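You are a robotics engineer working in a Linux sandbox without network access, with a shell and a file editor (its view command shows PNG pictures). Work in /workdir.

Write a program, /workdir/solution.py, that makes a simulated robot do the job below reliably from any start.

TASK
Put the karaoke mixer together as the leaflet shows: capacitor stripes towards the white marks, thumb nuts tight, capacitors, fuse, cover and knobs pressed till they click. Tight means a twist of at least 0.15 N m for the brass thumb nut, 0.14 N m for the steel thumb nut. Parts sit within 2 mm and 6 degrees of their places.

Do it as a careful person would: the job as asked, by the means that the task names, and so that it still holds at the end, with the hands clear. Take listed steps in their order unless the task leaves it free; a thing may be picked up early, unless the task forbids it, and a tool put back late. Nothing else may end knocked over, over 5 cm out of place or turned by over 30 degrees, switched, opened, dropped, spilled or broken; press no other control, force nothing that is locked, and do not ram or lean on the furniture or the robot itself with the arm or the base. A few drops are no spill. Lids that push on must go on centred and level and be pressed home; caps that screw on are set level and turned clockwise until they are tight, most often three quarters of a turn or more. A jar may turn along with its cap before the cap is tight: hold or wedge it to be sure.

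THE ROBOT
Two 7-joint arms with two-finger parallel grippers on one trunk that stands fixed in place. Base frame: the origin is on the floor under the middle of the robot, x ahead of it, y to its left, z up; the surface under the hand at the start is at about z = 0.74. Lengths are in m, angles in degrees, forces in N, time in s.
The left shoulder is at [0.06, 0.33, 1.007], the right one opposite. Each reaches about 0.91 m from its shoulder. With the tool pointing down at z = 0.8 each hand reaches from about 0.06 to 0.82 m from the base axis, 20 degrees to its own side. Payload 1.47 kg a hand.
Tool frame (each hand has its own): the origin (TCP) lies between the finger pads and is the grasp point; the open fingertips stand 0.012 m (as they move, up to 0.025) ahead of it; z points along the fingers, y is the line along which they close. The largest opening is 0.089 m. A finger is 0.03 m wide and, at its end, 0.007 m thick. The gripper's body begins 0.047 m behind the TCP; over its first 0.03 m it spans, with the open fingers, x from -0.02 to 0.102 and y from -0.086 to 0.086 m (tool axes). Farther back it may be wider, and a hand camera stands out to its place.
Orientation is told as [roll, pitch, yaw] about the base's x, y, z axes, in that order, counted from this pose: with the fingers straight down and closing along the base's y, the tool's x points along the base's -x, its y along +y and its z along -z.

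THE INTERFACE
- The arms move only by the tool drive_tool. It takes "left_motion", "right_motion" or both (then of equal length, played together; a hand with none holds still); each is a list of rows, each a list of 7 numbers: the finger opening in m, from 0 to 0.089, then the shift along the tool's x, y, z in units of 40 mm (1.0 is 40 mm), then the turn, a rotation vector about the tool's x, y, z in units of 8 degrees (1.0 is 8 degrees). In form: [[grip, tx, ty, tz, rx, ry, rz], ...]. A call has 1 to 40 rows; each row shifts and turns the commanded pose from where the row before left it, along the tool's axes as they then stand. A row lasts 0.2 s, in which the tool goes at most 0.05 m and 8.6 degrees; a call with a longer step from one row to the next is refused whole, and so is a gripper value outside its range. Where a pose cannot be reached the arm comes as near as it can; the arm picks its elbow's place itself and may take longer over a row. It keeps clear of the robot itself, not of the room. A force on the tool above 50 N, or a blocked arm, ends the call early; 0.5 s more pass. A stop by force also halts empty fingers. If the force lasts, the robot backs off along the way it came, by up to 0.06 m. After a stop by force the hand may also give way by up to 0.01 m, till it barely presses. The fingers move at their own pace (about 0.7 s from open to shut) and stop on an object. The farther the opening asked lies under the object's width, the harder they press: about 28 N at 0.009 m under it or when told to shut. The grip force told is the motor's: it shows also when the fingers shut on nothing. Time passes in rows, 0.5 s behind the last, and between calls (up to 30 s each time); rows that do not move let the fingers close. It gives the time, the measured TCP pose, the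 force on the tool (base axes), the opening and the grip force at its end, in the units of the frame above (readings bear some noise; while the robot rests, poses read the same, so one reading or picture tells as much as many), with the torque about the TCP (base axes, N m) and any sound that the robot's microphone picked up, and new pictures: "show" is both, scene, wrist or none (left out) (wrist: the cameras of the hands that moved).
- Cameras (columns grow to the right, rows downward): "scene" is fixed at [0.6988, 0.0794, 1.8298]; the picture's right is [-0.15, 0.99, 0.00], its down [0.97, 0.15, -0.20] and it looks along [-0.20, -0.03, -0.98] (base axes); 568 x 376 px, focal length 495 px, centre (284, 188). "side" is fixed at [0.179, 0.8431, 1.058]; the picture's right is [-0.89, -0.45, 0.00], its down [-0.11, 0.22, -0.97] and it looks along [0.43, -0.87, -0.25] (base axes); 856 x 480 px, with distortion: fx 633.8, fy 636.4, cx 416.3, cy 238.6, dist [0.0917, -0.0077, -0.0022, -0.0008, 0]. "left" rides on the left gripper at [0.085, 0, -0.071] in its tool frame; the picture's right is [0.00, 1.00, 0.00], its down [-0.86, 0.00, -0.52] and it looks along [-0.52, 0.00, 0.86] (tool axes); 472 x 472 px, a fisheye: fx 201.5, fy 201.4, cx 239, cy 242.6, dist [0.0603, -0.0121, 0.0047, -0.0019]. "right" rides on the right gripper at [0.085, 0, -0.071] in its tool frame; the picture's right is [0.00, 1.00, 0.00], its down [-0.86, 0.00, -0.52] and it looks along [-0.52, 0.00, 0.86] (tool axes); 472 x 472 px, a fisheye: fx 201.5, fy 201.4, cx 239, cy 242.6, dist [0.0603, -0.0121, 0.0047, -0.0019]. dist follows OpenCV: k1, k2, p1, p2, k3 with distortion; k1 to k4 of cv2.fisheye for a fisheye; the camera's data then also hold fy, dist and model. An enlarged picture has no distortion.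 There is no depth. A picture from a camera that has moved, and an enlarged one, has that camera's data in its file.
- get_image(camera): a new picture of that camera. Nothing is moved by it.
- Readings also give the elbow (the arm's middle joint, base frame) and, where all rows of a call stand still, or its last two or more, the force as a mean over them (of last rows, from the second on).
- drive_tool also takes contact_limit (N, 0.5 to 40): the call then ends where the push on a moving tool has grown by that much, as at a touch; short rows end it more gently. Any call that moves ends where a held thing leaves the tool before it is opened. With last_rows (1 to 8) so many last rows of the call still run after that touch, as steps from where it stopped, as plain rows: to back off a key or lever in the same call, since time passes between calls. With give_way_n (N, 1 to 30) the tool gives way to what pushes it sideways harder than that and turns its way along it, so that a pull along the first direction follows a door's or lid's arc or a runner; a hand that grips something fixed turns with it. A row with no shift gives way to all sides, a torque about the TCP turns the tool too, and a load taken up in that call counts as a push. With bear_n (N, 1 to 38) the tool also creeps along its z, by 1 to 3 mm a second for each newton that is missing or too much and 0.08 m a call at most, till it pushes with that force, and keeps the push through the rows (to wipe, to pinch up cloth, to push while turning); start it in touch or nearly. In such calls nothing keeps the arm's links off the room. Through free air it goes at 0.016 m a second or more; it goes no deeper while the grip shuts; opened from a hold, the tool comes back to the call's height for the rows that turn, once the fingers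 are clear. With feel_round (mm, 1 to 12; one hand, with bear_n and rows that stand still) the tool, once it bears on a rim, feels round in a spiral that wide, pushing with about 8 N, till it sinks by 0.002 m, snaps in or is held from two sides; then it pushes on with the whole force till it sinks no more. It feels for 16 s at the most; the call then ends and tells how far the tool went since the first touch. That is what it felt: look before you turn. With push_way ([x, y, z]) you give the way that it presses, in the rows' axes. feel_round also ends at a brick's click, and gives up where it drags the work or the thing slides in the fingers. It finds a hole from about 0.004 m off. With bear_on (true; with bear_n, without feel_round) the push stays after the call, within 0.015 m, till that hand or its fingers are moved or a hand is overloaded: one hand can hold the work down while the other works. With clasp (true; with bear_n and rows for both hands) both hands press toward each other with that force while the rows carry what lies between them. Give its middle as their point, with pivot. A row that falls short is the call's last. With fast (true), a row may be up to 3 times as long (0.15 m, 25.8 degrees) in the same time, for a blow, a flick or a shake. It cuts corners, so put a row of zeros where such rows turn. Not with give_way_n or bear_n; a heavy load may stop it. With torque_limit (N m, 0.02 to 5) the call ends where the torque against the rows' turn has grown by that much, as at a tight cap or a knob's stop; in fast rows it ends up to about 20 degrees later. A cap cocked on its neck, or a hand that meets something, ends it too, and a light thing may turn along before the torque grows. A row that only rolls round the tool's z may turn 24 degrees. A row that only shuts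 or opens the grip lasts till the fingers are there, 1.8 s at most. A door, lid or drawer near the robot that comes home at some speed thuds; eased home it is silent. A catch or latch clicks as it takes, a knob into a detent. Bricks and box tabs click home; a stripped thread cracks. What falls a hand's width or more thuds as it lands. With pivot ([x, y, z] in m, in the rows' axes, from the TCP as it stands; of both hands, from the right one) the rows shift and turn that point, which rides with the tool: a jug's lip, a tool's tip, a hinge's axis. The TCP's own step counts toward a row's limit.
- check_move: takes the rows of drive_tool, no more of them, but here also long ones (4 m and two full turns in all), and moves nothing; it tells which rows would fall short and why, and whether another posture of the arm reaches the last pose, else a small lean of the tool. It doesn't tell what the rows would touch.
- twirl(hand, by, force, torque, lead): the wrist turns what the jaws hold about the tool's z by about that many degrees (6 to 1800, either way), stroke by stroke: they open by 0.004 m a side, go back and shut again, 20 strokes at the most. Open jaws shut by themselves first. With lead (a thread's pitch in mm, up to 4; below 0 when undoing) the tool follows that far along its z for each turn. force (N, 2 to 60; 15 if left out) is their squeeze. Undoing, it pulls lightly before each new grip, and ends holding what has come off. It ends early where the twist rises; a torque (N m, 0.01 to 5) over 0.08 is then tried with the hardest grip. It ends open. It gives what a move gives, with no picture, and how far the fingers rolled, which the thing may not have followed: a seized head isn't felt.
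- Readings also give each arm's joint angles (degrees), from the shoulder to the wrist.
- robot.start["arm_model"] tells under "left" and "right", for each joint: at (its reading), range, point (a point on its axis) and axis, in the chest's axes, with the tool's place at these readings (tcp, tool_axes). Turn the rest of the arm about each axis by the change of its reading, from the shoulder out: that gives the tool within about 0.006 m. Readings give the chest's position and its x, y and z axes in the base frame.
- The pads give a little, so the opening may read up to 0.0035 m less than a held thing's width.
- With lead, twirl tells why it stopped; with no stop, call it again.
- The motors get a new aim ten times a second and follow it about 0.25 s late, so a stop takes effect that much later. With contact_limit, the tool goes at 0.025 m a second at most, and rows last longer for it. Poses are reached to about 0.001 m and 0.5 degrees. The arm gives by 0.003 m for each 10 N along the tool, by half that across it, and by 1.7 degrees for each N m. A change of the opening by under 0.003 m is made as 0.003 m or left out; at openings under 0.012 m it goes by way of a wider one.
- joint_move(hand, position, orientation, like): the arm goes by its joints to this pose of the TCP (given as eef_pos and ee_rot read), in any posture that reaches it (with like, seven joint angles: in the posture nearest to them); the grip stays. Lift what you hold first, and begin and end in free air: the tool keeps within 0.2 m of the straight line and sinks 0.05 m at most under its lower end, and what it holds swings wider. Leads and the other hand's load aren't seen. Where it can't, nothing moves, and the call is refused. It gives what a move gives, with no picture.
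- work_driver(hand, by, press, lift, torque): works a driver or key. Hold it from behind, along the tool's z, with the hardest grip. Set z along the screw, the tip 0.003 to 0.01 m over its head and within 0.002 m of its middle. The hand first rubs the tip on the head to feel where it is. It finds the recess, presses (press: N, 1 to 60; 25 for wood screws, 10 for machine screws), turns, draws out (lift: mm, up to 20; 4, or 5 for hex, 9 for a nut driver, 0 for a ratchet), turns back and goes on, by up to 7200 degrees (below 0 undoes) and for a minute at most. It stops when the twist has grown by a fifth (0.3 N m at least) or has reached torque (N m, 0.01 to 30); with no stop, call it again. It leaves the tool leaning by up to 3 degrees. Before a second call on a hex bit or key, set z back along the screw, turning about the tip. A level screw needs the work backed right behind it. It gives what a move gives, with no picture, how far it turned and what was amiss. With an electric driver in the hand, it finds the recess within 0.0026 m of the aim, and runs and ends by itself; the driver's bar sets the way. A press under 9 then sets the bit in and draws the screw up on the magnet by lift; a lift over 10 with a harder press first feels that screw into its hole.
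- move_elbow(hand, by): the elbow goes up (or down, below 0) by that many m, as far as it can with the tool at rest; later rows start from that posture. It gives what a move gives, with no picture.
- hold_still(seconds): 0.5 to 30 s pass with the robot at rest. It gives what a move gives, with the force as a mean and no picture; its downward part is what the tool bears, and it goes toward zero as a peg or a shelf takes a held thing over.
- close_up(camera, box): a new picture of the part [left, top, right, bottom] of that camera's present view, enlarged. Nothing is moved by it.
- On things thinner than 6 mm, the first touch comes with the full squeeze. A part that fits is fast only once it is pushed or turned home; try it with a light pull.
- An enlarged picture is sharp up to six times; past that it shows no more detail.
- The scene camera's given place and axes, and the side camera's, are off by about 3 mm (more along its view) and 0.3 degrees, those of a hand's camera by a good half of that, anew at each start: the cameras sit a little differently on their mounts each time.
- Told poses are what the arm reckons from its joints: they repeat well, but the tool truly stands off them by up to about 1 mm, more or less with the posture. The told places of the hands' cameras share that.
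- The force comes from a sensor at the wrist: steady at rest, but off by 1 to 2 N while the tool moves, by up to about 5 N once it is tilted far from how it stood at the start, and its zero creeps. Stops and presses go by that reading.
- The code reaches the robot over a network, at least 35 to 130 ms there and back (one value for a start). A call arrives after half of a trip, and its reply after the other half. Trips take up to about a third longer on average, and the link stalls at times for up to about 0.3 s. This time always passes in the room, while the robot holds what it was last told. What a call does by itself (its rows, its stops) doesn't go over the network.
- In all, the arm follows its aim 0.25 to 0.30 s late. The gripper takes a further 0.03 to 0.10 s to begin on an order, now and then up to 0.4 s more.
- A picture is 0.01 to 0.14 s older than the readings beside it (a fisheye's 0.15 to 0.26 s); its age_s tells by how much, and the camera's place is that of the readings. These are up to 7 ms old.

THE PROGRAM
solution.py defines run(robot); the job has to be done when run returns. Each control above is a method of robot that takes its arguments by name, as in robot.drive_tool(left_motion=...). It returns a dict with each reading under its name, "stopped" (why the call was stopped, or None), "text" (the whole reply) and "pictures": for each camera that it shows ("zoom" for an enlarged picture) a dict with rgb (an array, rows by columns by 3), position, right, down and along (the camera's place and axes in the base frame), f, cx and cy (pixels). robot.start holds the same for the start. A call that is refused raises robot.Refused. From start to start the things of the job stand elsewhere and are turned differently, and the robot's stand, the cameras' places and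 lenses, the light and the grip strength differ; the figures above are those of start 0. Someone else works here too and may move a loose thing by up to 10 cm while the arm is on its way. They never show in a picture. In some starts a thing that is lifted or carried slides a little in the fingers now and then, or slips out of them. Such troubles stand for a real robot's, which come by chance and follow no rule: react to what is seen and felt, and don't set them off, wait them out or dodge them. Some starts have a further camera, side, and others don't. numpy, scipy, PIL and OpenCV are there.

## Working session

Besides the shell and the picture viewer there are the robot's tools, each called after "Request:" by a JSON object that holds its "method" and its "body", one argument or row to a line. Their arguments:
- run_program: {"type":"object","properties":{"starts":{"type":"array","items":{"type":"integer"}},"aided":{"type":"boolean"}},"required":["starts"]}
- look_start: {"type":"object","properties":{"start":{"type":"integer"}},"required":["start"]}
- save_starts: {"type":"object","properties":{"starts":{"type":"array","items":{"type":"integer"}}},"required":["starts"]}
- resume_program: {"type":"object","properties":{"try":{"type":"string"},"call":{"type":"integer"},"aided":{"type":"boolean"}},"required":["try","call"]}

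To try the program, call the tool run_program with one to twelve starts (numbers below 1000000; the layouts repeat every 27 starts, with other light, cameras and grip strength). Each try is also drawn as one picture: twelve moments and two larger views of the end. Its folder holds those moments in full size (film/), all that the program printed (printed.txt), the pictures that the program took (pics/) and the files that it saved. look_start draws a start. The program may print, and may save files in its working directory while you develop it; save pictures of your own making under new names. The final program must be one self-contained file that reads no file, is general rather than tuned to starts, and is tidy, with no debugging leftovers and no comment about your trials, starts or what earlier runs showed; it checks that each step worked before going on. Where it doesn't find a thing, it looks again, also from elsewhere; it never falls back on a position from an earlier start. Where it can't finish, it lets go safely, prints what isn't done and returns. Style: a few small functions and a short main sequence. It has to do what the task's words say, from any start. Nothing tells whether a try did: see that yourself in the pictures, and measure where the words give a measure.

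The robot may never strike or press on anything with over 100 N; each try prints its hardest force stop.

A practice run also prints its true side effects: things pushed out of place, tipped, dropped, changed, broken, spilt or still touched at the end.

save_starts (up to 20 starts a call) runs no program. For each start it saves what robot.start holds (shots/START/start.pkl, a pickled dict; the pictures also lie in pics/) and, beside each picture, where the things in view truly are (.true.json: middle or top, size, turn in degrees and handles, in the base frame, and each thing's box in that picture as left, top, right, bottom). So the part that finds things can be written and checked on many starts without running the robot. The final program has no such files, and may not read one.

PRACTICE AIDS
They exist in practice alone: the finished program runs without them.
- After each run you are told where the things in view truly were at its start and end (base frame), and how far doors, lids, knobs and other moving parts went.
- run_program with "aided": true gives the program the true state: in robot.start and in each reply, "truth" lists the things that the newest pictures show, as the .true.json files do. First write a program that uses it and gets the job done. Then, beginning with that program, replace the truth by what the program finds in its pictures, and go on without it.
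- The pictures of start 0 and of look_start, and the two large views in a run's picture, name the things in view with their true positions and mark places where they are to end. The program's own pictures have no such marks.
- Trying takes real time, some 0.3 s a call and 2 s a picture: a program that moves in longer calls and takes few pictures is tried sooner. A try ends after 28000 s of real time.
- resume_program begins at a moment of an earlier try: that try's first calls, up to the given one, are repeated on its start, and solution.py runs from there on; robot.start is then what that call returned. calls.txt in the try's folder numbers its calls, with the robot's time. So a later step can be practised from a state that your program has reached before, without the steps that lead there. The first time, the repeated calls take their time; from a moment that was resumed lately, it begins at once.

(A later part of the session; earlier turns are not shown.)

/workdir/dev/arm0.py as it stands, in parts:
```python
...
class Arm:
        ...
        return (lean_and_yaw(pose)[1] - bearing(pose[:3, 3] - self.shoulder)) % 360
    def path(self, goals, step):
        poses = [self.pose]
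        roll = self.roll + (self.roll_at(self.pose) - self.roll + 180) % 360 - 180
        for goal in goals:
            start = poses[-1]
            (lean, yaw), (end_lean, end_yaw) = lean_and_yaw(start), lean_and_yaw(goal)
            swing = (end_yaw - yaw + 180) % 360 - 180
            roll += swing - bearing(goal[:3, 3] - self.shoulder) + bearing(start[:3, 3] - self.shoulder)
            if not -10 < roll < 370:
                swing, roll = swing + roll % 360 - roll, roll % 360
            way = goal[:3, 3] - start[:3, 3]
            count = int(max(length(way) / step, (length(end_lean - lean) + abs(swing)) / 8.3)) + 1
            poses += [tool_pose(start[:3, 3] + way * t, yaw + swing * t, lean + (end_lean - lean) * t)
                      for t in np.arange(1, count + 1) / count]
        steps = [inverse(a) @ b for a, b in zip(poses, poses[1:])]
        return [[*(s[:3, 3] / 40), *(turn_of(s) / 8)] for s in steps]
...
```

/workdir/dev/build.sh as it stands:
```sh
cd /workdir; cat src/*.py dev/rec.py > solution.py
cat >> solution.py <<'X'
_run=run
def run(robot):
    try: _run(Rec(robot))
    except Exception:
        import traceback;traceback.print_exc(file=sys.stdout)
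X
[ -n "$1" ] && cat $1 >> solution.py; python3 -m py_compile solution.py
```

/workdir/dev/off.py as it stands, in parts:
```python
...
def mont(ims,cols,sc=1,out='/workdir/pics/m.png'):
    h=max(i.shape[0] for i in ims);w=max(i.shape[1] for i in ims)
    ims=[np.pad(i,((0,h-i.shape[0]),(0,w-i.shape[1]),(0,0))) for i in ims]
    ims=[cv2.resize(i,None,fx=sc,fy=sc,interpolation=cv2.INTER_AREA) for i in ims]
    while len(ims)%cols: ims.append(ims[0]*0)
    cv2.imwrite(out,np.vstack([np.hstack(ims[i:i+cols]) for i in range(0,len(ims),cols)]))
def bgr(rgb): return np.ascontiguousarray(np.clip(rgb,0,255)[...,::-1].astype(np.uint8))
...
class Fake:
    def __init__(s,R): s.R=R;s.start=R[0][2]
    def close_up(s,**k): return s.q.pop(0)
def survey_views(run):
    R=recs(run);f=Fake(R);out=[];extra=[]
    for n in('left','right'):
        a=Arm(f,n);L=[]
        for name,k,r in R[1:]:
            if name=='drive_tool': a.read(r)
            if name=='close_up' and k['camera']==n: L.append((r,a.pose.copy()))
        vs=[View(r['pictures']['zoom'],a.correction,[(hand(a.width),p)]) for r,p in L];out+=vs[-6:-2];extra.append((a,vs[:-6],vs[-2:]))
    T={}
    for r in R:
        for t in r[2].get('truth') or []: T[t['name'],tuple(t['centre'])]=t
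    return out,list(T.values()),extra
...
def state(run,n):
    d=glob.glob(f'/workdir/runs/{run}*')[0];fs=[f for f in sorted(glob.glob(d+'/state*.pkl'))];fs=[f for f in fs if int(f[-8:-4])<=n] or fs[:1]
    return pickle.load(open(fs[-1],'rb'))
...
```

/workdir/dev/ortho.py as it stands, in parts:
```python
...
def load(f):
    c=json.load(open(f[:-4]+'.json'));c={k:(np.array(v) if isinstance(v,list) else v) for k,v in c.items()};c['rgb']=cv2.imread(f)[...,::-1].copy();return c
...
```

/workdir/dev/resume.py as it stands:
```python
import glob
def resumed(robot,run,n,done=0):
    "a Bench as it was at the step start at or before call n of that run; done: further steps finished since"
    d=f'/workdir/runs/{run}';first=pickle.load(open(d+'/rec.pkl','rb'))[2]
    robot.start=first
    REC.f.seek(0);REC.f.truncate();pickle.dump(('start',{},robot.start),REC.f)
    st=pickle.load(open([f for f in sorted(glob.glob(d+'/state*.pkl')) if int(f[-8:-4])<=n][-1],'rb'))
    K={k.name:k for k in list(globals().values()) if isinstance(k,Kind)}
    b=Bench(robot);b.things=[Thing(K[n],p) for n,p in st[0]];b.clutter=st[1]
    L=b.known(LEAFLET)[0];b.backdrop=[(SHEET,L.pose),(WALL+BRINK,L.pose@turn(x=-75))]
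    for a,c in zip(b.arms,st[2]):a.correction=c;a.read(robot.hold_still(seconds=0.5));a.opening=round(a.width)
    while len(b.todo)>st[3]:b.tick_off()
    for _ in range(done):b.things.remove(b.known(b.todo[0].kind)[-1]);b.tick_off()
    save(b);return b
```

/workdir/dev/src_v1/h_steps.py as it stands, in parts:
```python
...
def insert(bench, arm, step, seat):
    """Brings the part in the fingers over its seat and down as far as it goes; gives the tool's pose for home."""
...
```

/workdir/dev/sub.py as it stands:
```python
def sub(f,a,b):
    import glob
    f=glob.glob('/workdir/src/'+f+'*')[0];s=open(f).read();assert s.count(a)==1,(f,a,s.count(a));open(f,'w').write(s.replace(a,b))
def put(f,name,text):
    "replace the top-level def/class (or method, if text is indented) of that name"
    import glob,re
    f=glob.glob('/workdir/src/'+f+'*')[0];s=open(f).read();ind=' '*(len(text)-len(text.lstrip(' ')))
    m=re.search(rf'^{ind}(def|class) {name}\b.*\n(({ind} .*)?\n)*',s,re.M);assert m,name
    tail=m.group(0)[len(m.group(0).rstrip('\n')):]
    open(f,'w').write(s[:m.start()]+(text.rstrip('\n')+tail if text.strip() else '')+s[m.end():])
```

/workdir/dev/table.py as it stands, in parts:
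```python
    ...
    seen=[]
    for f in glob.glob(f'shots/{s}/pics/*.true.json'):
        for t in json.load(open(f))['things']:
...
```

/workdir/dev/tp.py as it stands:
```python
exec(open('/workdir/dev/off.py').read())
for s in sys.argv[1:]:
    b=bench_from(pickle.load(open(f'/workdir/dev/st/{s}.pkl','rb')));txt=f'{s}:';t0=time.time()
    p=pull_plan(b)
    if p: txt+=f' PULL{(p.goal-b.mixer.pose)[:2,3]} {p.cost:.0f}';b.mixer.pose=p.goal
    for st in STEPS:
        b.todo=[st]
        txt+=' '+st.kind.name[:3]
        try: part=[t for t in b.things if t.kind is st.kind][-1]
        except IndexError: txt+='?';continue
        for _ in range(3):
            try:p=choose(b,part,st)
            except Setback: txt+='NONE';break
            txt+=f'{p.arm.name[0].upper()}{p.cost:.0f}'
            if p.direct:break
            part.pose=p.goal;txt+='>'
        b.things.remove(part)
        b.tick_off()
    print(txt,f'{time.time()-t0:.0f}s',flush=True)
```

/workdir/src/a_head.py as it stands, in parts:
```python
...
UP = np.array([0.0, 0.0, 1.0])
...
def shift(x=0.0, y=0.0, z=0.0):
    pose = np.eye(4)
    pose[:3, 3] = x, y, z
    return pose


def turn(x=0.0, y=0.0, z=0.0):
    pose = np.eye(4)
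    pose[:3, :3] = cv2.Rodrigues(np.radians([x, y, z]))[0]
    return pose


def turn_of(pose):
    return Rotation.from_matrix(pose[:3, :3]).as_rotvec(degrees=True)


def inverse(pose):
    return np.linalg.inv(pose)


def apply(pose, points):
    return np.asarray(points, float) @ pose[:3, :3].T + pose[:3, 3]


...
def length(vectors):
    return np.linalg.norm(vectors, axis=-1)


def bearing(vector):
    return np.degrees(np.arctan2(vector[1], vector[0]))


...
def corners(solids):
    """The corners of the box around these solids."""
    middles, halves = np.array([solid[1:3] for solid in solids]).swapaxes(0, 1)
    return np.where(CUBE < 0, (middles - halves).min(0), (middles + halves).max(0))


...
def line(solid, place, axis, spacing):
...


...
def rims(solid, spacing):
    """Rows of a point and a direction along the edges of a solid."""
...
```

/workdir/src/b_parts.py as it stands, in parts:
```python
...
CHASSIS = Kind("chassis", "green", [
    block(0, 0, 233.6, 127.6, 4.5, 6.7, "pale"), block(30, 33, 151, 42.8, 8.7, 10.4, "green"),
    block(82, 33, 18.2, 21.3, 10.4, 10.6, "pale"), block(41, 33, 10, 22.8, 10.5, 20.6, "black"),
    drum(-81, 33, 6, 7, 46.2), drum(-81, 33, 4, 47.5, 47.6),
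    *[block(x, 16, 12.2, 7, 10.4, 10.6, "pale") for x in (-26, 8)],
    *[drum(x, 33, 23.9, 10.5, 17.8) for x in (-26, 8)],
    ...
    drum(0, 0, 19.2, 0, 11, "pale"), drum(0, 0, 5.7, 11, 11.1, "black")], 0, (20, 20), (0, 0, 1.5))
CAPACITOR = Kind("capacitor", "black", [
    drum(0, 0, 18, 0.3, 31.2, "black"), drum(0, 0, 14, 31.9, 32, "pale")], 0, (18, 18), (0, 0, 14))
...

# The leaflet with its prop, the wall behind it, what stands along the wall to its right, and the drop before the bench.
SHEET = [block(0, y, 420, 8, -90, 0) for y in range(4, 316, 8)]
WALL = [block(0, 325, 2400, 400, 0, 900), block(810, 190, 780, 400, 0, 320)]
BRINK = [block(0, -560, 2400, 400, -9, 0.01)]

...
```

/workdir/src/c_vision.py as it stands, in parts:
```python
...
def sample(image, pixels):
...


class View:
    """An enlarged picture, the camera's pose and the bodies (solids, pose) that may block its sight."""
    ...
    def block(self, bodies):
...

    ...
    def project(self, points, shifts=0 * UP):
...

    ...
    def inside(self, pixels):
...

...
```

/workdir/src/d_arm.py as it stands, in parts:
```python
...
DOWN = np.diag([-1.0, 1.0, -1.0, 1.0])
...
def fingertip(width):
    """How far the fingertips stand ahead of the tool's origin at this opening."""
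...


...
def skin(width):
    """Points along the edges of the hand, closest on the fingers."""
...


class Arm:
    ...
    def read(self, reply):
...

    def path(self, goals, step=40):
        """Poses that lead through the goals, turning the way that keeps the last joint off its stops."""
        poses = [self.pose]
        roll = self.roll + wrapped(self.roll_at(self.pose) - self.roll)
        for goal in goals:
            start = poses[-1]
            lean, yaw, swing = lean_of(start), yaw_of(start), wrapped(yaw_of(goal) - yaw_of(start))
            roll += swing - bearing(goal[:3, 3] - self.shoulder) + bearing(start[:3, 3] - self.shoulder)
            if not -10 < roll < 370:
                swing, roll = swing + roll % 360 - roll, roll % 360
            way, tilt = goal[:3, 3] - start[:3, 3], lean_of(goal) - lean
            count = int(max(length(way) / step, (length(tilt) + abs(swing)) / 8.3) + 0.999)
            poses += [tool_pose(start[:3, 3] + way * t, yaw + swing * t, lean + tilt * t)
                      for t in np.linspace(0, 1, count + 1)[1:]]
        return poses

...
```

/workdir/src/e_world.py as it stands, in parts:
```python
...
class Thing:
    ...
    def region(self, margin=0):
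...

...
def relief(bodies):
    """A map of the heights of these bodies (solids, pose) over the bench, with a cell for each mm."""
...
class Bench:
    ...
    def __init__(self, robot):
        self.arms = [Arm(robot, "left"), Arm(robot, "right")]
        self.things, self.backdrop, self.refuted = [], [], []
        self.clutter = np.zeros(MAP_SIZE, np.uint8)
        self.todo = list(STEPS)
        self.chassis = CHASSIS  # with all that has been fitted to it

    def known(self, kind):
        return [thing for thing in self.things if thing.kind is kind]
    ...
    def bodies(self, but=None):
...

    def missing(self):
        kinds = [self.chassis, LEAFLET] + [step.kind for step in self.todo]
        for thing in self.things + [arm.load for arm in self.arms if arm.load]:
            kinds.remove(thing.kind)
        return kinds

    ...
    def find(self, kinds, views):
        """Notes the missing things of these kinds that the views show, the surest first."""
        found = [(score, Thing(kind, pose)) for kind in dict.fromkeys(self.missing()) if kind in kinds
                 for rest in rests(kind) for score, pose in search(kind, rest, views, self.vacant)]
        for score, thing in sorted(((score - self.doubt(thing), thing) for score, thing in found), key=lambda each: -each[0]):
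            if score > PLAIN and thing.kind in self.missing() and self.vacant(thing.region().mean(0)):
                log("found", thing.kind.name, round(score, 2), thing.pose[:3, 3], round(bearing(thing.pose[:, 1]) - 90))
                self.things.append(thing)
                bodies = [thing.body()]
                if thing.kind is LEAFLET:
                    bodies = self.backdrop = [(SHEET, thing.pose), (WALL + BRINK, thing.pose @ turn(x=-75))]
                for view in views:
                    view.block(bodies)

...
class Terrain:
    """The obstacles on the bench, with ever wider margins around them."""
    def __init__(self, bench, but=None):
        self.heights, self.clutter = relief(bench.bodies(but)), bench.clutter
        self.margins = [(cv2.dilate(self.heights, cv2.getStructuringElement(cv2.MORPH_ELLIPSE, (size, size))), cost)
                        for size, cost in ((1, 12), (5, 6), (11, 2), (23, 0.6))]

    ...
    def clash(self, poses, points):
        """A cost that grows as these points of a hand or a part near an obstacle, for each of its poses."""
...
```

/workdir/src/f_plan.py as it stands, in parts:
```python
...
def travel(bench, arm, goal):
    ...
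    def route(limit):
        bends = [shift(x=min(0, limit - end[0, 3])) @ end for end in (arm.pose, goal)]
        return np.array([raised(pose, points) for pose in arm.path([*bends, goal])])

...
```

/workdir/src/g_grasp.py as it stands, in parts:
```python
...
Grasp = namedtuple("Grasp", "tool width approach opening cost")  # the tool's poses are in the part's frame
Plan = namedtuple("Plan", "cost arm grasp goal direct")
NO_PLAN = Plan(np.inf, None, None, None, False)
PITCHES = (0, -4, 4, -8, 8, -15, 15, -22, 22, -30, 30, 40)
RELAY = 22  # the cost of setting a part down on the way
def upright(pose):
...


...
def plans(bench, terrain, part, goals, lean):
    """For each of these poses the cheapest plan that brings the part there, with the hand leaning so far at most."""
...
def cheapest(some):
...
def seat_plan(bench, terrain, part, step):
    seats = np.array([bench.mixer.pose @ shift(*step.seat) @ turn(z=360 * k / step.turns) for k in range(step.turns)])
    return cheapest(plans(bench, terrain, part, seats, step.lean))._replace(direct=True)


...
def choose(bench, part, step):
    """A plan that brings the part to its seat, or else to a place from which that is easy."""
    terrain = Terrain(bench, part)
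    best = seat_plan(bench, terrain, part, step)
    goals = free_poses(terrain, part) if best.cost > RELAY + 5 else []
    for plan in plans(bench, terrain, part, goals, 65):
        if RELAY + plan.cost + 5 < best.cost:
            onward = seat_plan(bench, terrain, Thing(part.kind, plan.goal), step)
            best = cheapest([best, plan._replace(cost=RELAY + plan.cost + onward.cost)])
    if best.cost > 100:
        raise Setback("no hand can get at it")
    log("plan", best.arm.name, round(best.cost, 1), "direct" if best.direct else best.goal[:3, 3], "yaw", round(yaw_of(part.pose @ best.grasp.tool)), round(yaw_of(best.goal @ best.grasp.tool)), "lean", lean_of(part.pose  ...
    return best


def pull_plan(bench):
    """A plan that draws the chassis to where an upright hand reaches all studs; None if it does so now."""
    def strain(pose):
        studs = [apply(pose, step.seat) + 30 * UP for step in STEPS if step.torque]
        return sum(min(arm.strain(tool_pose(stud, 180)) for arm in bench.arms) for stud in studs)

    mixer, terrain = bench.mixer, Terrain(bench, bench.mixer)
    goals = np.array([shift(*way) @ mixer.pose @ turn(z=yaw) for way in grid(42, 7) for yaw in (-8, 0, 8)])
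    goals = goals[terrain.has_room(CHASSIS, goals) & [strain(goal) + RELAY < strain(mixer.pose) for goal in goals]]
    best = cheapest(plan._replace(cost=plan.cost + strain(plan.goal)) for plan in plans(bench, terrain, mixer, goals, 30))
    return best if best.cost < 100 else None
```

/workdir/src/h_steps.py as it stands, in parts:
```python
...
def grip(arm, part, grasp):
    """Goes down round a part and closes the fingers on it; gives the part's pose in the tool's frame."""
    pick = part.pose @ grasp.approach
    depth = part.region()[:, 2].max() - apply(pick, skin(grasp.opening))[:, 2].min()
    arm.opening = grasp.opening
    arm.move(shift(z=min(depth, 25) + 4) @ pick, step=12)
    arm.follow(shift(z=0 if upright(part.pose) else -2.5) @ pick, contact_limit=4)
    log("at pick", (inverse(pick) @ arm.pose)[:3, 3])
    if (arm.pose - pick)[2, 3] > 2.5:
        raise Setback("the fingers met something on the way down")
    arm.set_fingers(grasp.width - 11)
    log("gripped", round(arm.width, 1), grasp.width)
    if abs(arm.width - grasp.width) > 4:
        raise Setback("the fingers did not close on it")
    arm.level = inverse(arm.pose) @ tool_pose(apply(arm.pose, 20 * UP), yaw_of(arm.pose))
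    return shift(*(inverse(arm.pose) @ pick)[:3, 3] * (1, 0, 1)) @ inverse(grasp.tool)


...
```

View /workdir/pics/m.png

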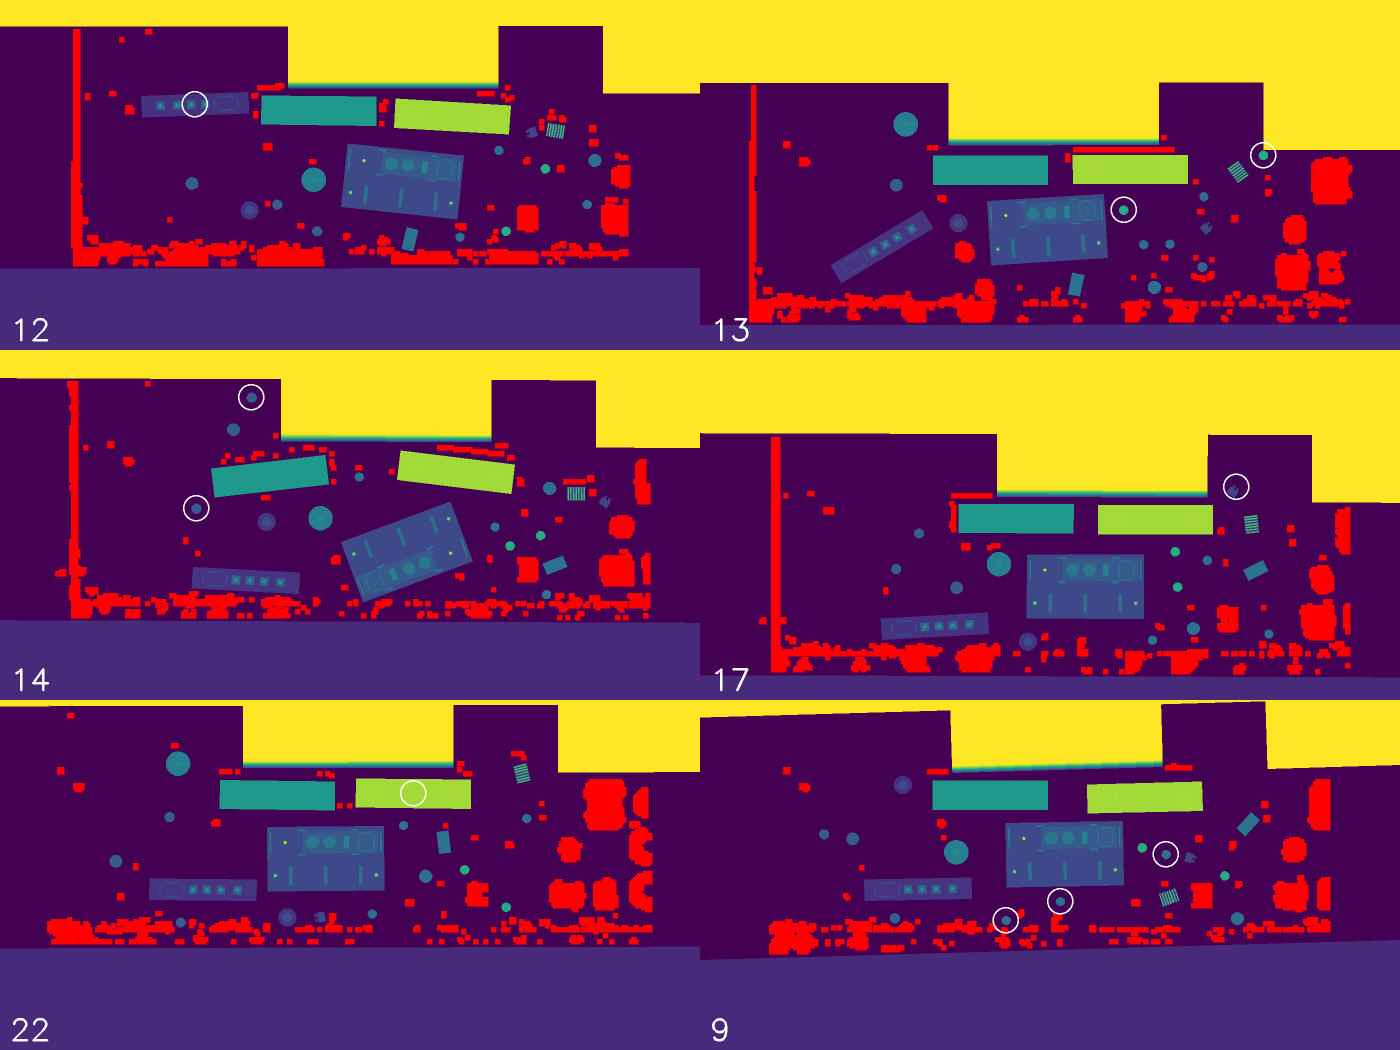

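```bash
cd /workdir && python3 - <<'X'
exec(open('dev/off.py').read())
import json
ims=[]
for s,nm in ((13,'capacitor'),(14,'steel'),(17,'fuse'),(22,'cover')):
    f=glob.glob(f'shots/{s}/pics/*scene.png')[0];T=json.load(open(f.replace('.png','.true.json')))
    T=T if isinstance(T,list) else T['things']
    print(s,[(t['name'],t['centre'],t.get('size')) for t in T if nm in t['name'] or 'leaf' in t['name']])
    im=cv2.imread(f);ims.append(cv2.resize(im,(760,500)))
mont(ims,2)
X
```

```text
13 [('blue capacitor', [0.578, -0.148, 0.756], [0.018, 0.018, 0.032]), ('blue capacitor', [0.688, -0.427, 0.756], [0.018, 0.018, 0.032])]
14 [('steel thumb nut', [0.904, 0.194, 0.745], [0.02, 0.02, 0.011]), ('steel thumb nut', [0.681, 0.306, 0.745], [0.02, 0.02, 0.011])]
17 [('red fuse', [0.717, -0.367, 0.743], [0.006, 0.019, 0.02])]
22 []
```

View /workdir/pics/m.png

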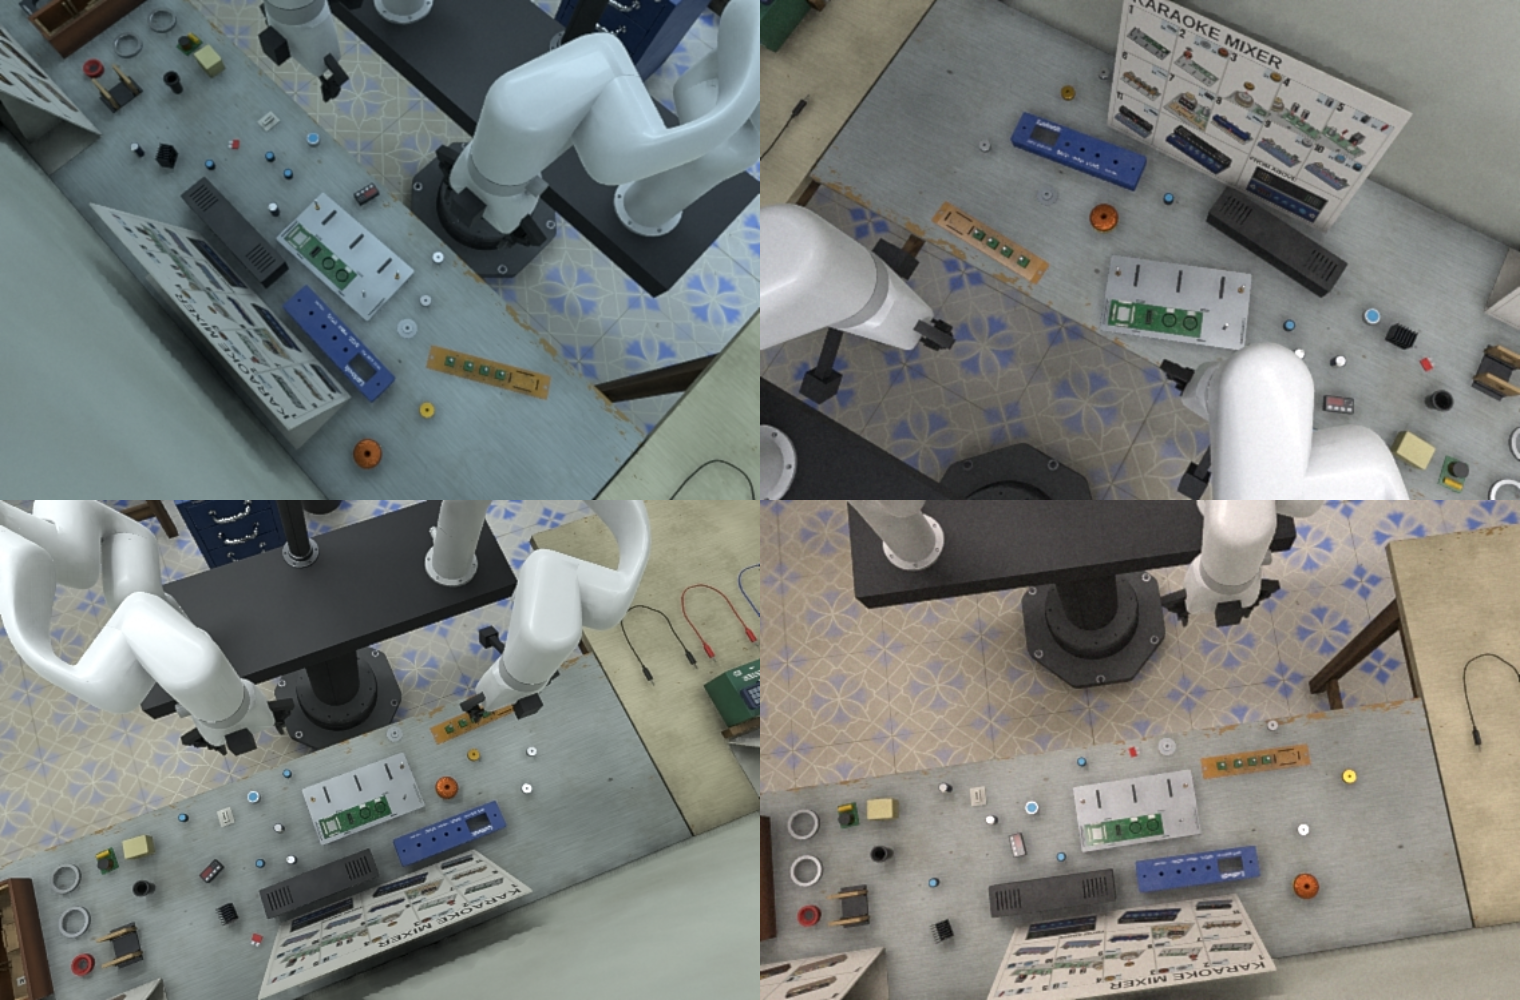

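```bash
cd /workdir && python3 - <<'X'
exec(open('dev/off.py').read())
ims=[]
for run in sorted(glob.glob('runs/01[478]*')):
    run=run[5:]
    try: st=state(run,0)
    except Exception: 
        st=pickle.load(open(f'dev/st/{int(run[9:])%27}.pkl','rb'))
    W=dict(st[0])['leaflet']@turn(x=-75);f=open(f'runs/{run}/rec.pkl','rb');best=None
    for i in range(50):
        try:n,k,r=pickle.load(f)
        except EOFError:break
        if n=='close_up' and k['camera']=='right':
            v=View(r['pictures']['zoom'],np.eye(4),[]);P=apply(W,np.stack(np.meshgrid(np.arange(370,570),np.arange(90,-60,-1),[0.]),-1)[:,:,0]);u=v.project(P);c=v.inside(u).sum()
            if best is None or c>best[0]:best=c,sample(v.rgb,u)*v.inside(u)[...,None]
    im=bgr(best[1]);cv2.line(im,(50,100),(50,140),(0,0,255));cv2.line(im,(50,100),(200,100),(0,0,255));cv2.putText(im,str(int(run[9:])%27),(2,145),0,.6,(0,255,255),1);ims.append(im)
mont(ims,7)
X
```

```text
(no output)
```

View /workdir/pics/m.png

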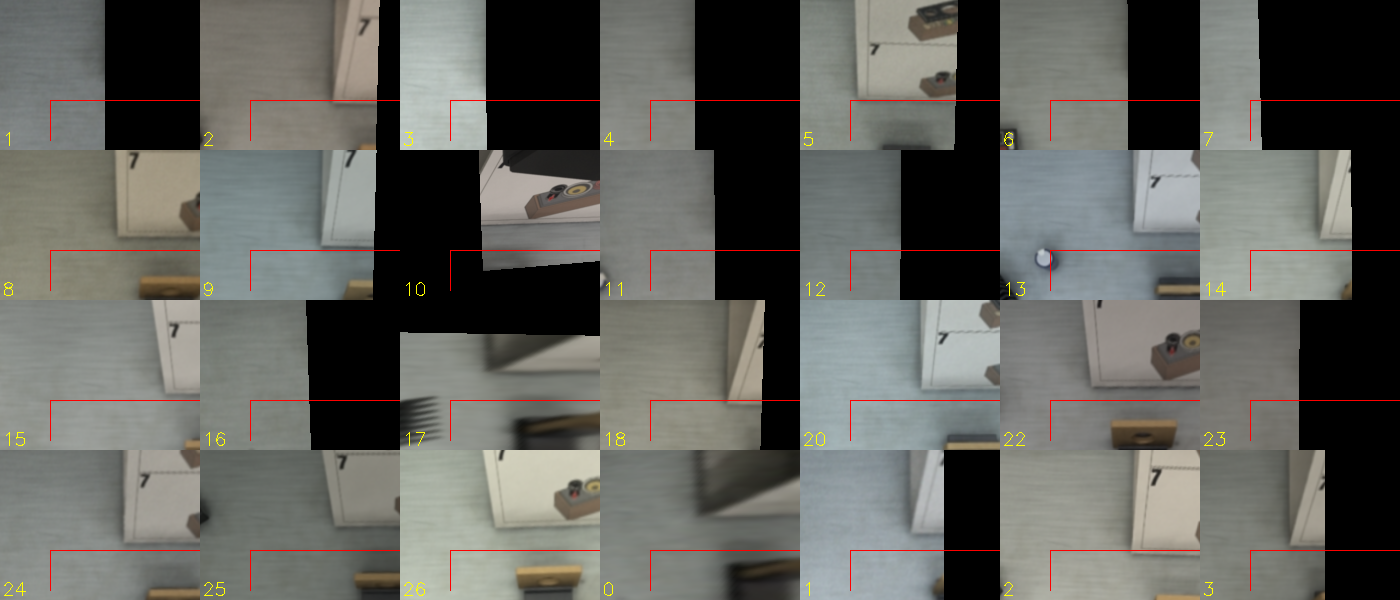

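```bash
cd /workdir && python3 - <<'X'
import sys;sys.path.insert(0,'dev')
from sub import *
sub('b','''# The leaflet with its prop, the wall behind it, what stands along the wall to its right, and the drop before the bench.
''','''# The leaflet with its prop; the wall behind it and the drop before the bench.
''')
sub('b','''WALL = [block(0, 325, 2400, 400, 0, 900), block(810, 190, 780, 400, 0, 320)]
BRINK = [block(0, -560, 2400, 400, -9, 0.01)]''','''ROOM = [block(0, 325, 2400, 400, 0, 900), block(0, -560, 2400, 400, -9, 0.01)]''')
sub('e','(WALL + BRINK,','(ROOM,')
sub('e','''    def missing(self):''','''    def neighbours(self):
        """The room to leave for other leaflets: along the wall on the right, beyond the last part that lies there."""
        if not self.backdrop:
            return []
        (_, leaflet), (_, ground) = self.backdrop
        x, y, _ = apply(inverse(ground), [thing.pose[:3, 3] for thing in self.things]).T
        self.span = x[y > -50].max(initial=self.span)
        return [(SHEET, leaflet @ shift(self.span + middle)) for middle in (260, 680)]

    def missing(self):''')
sub('e','''        self.chassis = CHASSIS  # with all that has been fitted to it
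''','''        self.chassis = CHASSIS  # with all that has been fitted to it
        self.span = 375         # how far the kit spreads along the wall from the middle of its leaflet
''')
sub('e','relief(bench.bodies(but)), bench.clutter','relief(bench.bodies(but) + bench.neighbours()), bench.clutter')
sub('g','PITCHES = (0, -4, 4, -8, 8, -15, 15, -22, 22, -30, 30, 40)','PITCHES = (0, -1, 1, -4, 4, -8, 8, -15, 15, -22, 22, -30, 30, 40, 48, 56, 60, 64)')
put('g','grasps','''def pinches(part):
    """The ways in which the fingers can close on a part: a level frame at the grip point, and the width along its y."""
    kind, pose = part.kind, part.pose
    if upright(pose):
        base = shift(*apply(pose, kind.grip)) @ turn(z=bearing(pose[:, 0]))
        ways = [(base @ turn(z=yaw), kind.spans[yaw % 180 == 0]) for yaw in range(0, 360, 90 if kind.symmetry else 15)]
    else:
        base = shift(*apply(pose, 15 * UP)[:2], part.region()[:, 2].min() + 0.2) @ turn(z=bearing(pose[:, 2]))
        top = corners(kind.solids)[-1, 2]
        ways = [(base @ turn(z=yaw), kind.spans[int(abs(pose[2, 0]) > 0.7)]) for yaw in (0, 180)]
        ways += [(base @ shift(top / 2 - 15) @ turn(z=yaw), top) for yaw in (90, 270)]
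    return [(inverse(pose) @ frame, width) for frame, width in ways if width]


def stances(part, width, rough):
    """How the hand may come down on a part: (skew, shift aside, shift up, opening).

    Askew it reaches farther and keeps off what stands close behind, but only wide parts then stay true in the grip."""
    yield 0, 0, 0, width + 9
    if width > 50:
        for way, skew, aside in product((-1, 1), range(0, 25 if rough else 13, 4), (0, 6, 12)):
            opening = min((width + 9 + 2 * aside) / np.cos(np.radians(skew)), 89)
            rise = fingertip(width) - fingertip(opening) + opening / 2 * np.radians(skew)
            if rise + width / 2 * np.radians(skew) < part.kind.grip[2] + 9:
                yield way * skew, way * aside, min(0, 10 - rise), opening
    elif rough and part.kind.symmetry and upright(part.pose):
        for skew in (-20, -14, -8, 8, 14, 20):
            opening = width + 9 + 0.5 * abs(skew)
            yield skew, 0, opening / 2 * abs(np.radians(skew)), opening


def grasps(part, rough=False):
    """The ways to take a part, with the lowest corner of the fingers a little past its grip point."""
    for level, width in pinches(part):
        for (skew, aside, up, opening), pitch in product(stances(part, width, rough), PITCHES):
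            past = 5 if abs(pitch) == 1 else 1.5 / max(np.tan(np.radians(abs(pitch))), 0.1)
            tool = shift(np.sign(pitch) * past) @ turn(y=pitch) @ shift(-15 * np.sign(pitch), 0, fingertip(width)) @ DOWN
            held, approach = shift(z=up) @ turn(x=-0.7 * skew), shift(0, aside, up) @ turn(x=-skew)
            cost = 0.2 * abs(aside) + 0.6 * abs(skew) + 4 * (abs(pitch) == 1)
            yield Grasp(level @ held @ tool, width, level @ approach @ tool, round(opening), cost)
''')
put('g','plans','''def plans(bench, terrain, part, ways, goals, lean):
    """For each goal the cheapest plan that brings the part there by one of these grasps, with so much lean at most."""
    best = [NO_PLAN] * len(goals)
    for grasp in ways if len(goals) else ():
        pick, places = (part.pose @ grasp.approach)[None], goals @ grasp.tool
        leans = np.degrees(np.arccos(np.clip(-places[:, 2, 2], -1, 1)))
        arms = [arm for arm in bench.arms if leans.min() < lean + 2 and arm.strain(pick) < 100]
        start = grasp.cost + terrain.clash(pick, skin(grasp.opening)) if arms else np.inf
        if start < 100:
            common = start + terrain.clash(places, skin(round(grasp.width) + 7)) + 0.2 * leans
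            for arm in arms:
                change = np.tanh(length(turn_of(inverse(arm.pose) @ pick[0])) / 30)
                costs = common + arm.strain(pick) + arm.strain(places) + change
                best = [Plan(cost, arm, grasp, goal, False) if cost < old.cost else old for cost, goal, old in zip(costs, goals, best)]
    return sorted((plan for plan in best if plan.arm), key=lambda plan: plan.cost)
''')
sub('g','plans(bench, terrain, part, seats, step.lean)','plans(bench, terrain, part, grasps(part), seats, step.lean)')
sub('g','plans(bench, terrain, part, goals, 65)','plans(bench, terrain, part, grasps(part, rough=True), goals, 65)')
sub('g','''    best = cheapest(plan._replace(cost=plan.cost + strain(plan.goal)) for plan in plans(bench, terrain, mixer, goals, 30))''','''    best = cheapest(plan._replace(cost=plan.cost + strain(plan.goal) + terrain.clash(plan.goal[None], rim)[0])
                    for plan in plans(bench, terrain, mixer, grasps(mixer), goals, 30))''')
sub('g','mixer, terrain = bench.mixer, Terrain(bench, bench.mixer)','mixer, terrain, rim = bench.mixer, Terrain(bench, bench.mixer), rims(CHASSIS.solids[0], 4)[:, :3]')
X
sed -i 's/WALL+BRINK/ROOM/' dev/off.py dev/resume.py
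(python3 dev/tp.py 0 1 2 3 4 5 6 7 8 9 10 11 > /tmp/a.txt &  python3 dev/tp.py 12 13 14 15 16 17 18 20 22 23 24 25 26 > /tmp/b.txt; wait); cat /tmp/a.txt /tmp/b.txt | sed -E 's/ [a-z]{3}[LR][0-9]\b//g'
```

```text
0: fusL26 facL17 3s
1: braL34>L6 fusR43>R16 facL22 steL28>R5 covR10 15s
2: fusR16 heaR13 radR14 facL20 steL37>L2 steL13 covR10 3s
3: claL16 fusR37>R11 steL34>R2 4s
4: traL36>L4 fusR16 facL15 ste? 4s
5: fusR41 radR18 5s
6: claL34>L4 capR10 fusR38>R10 facL13 steL28>R2 8s
7: cap? fusR18 4s
8: claL10 cap? fusL27 blaR12 covR11 4s
9: PULL[-14.  42.] 5 claL33>L4 capR28>L5 capR18 fusR40>R15 facL43>L2 steL26>R2 covR20 15s
10: braL28>L1 fusL36 radR12 steL38>R5 6s
11: claL15 fusR10 radR14 facL13 steL32>L2 blaR19 5s
12: braL27>R4 fusR46>R15 heaR12 tonL39>L5 facL21 steR11 covR10 7s
13: fusR12 facL12 steR13 ste? 3s
14: claL10 braL34>R4 fusR37>R10 facL20 steL46>R5 blaR31>R3 blaR13 6s
15: cla? fusR26 steL41>L3 4s
16: fusR40>R10 radR15 facL17 steL25>R2 5s
17: fusR38>R12 facL15 covR11 4s
18: fusR59>R16 facL21 4s
20: fusR35>R10 heaR33>L1 6s
22: traL34>L2 capL39>L4 capR44>L9 fusR28 heaR36>R4 radR34>R10 facL27 steL12 blaR10 covR68>L9 32s
23: braL29>R1 fusR39>R13 radR33>L2 facL14 steL25>R2 10s
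24: fusR21 radR17 steL30>L2 5s
25: fusR21 radR15 facL12 4s
26: traL35>L1 capR12 fusR24 facL17 covR13 5s
```

```bash
cd /workdir && python3 - <<'X'
import sys;sys.path.insert(0,'dev')
from sub import *
sub('f','arm.path([*bends, goal])])','arm.path([*bends, goal], 25 if arm.load else 40)])')
sub('d','def path(self, goals, step=40):','def path(self, goals, step):')
sub('h','if abs(arm.width - grasp.width) > 4:','if not -4 < arm.width - grasp.width < 2 + 0.13 * grasp.width:')
X
sh dev/build.sh
```

```text
(no output)
```

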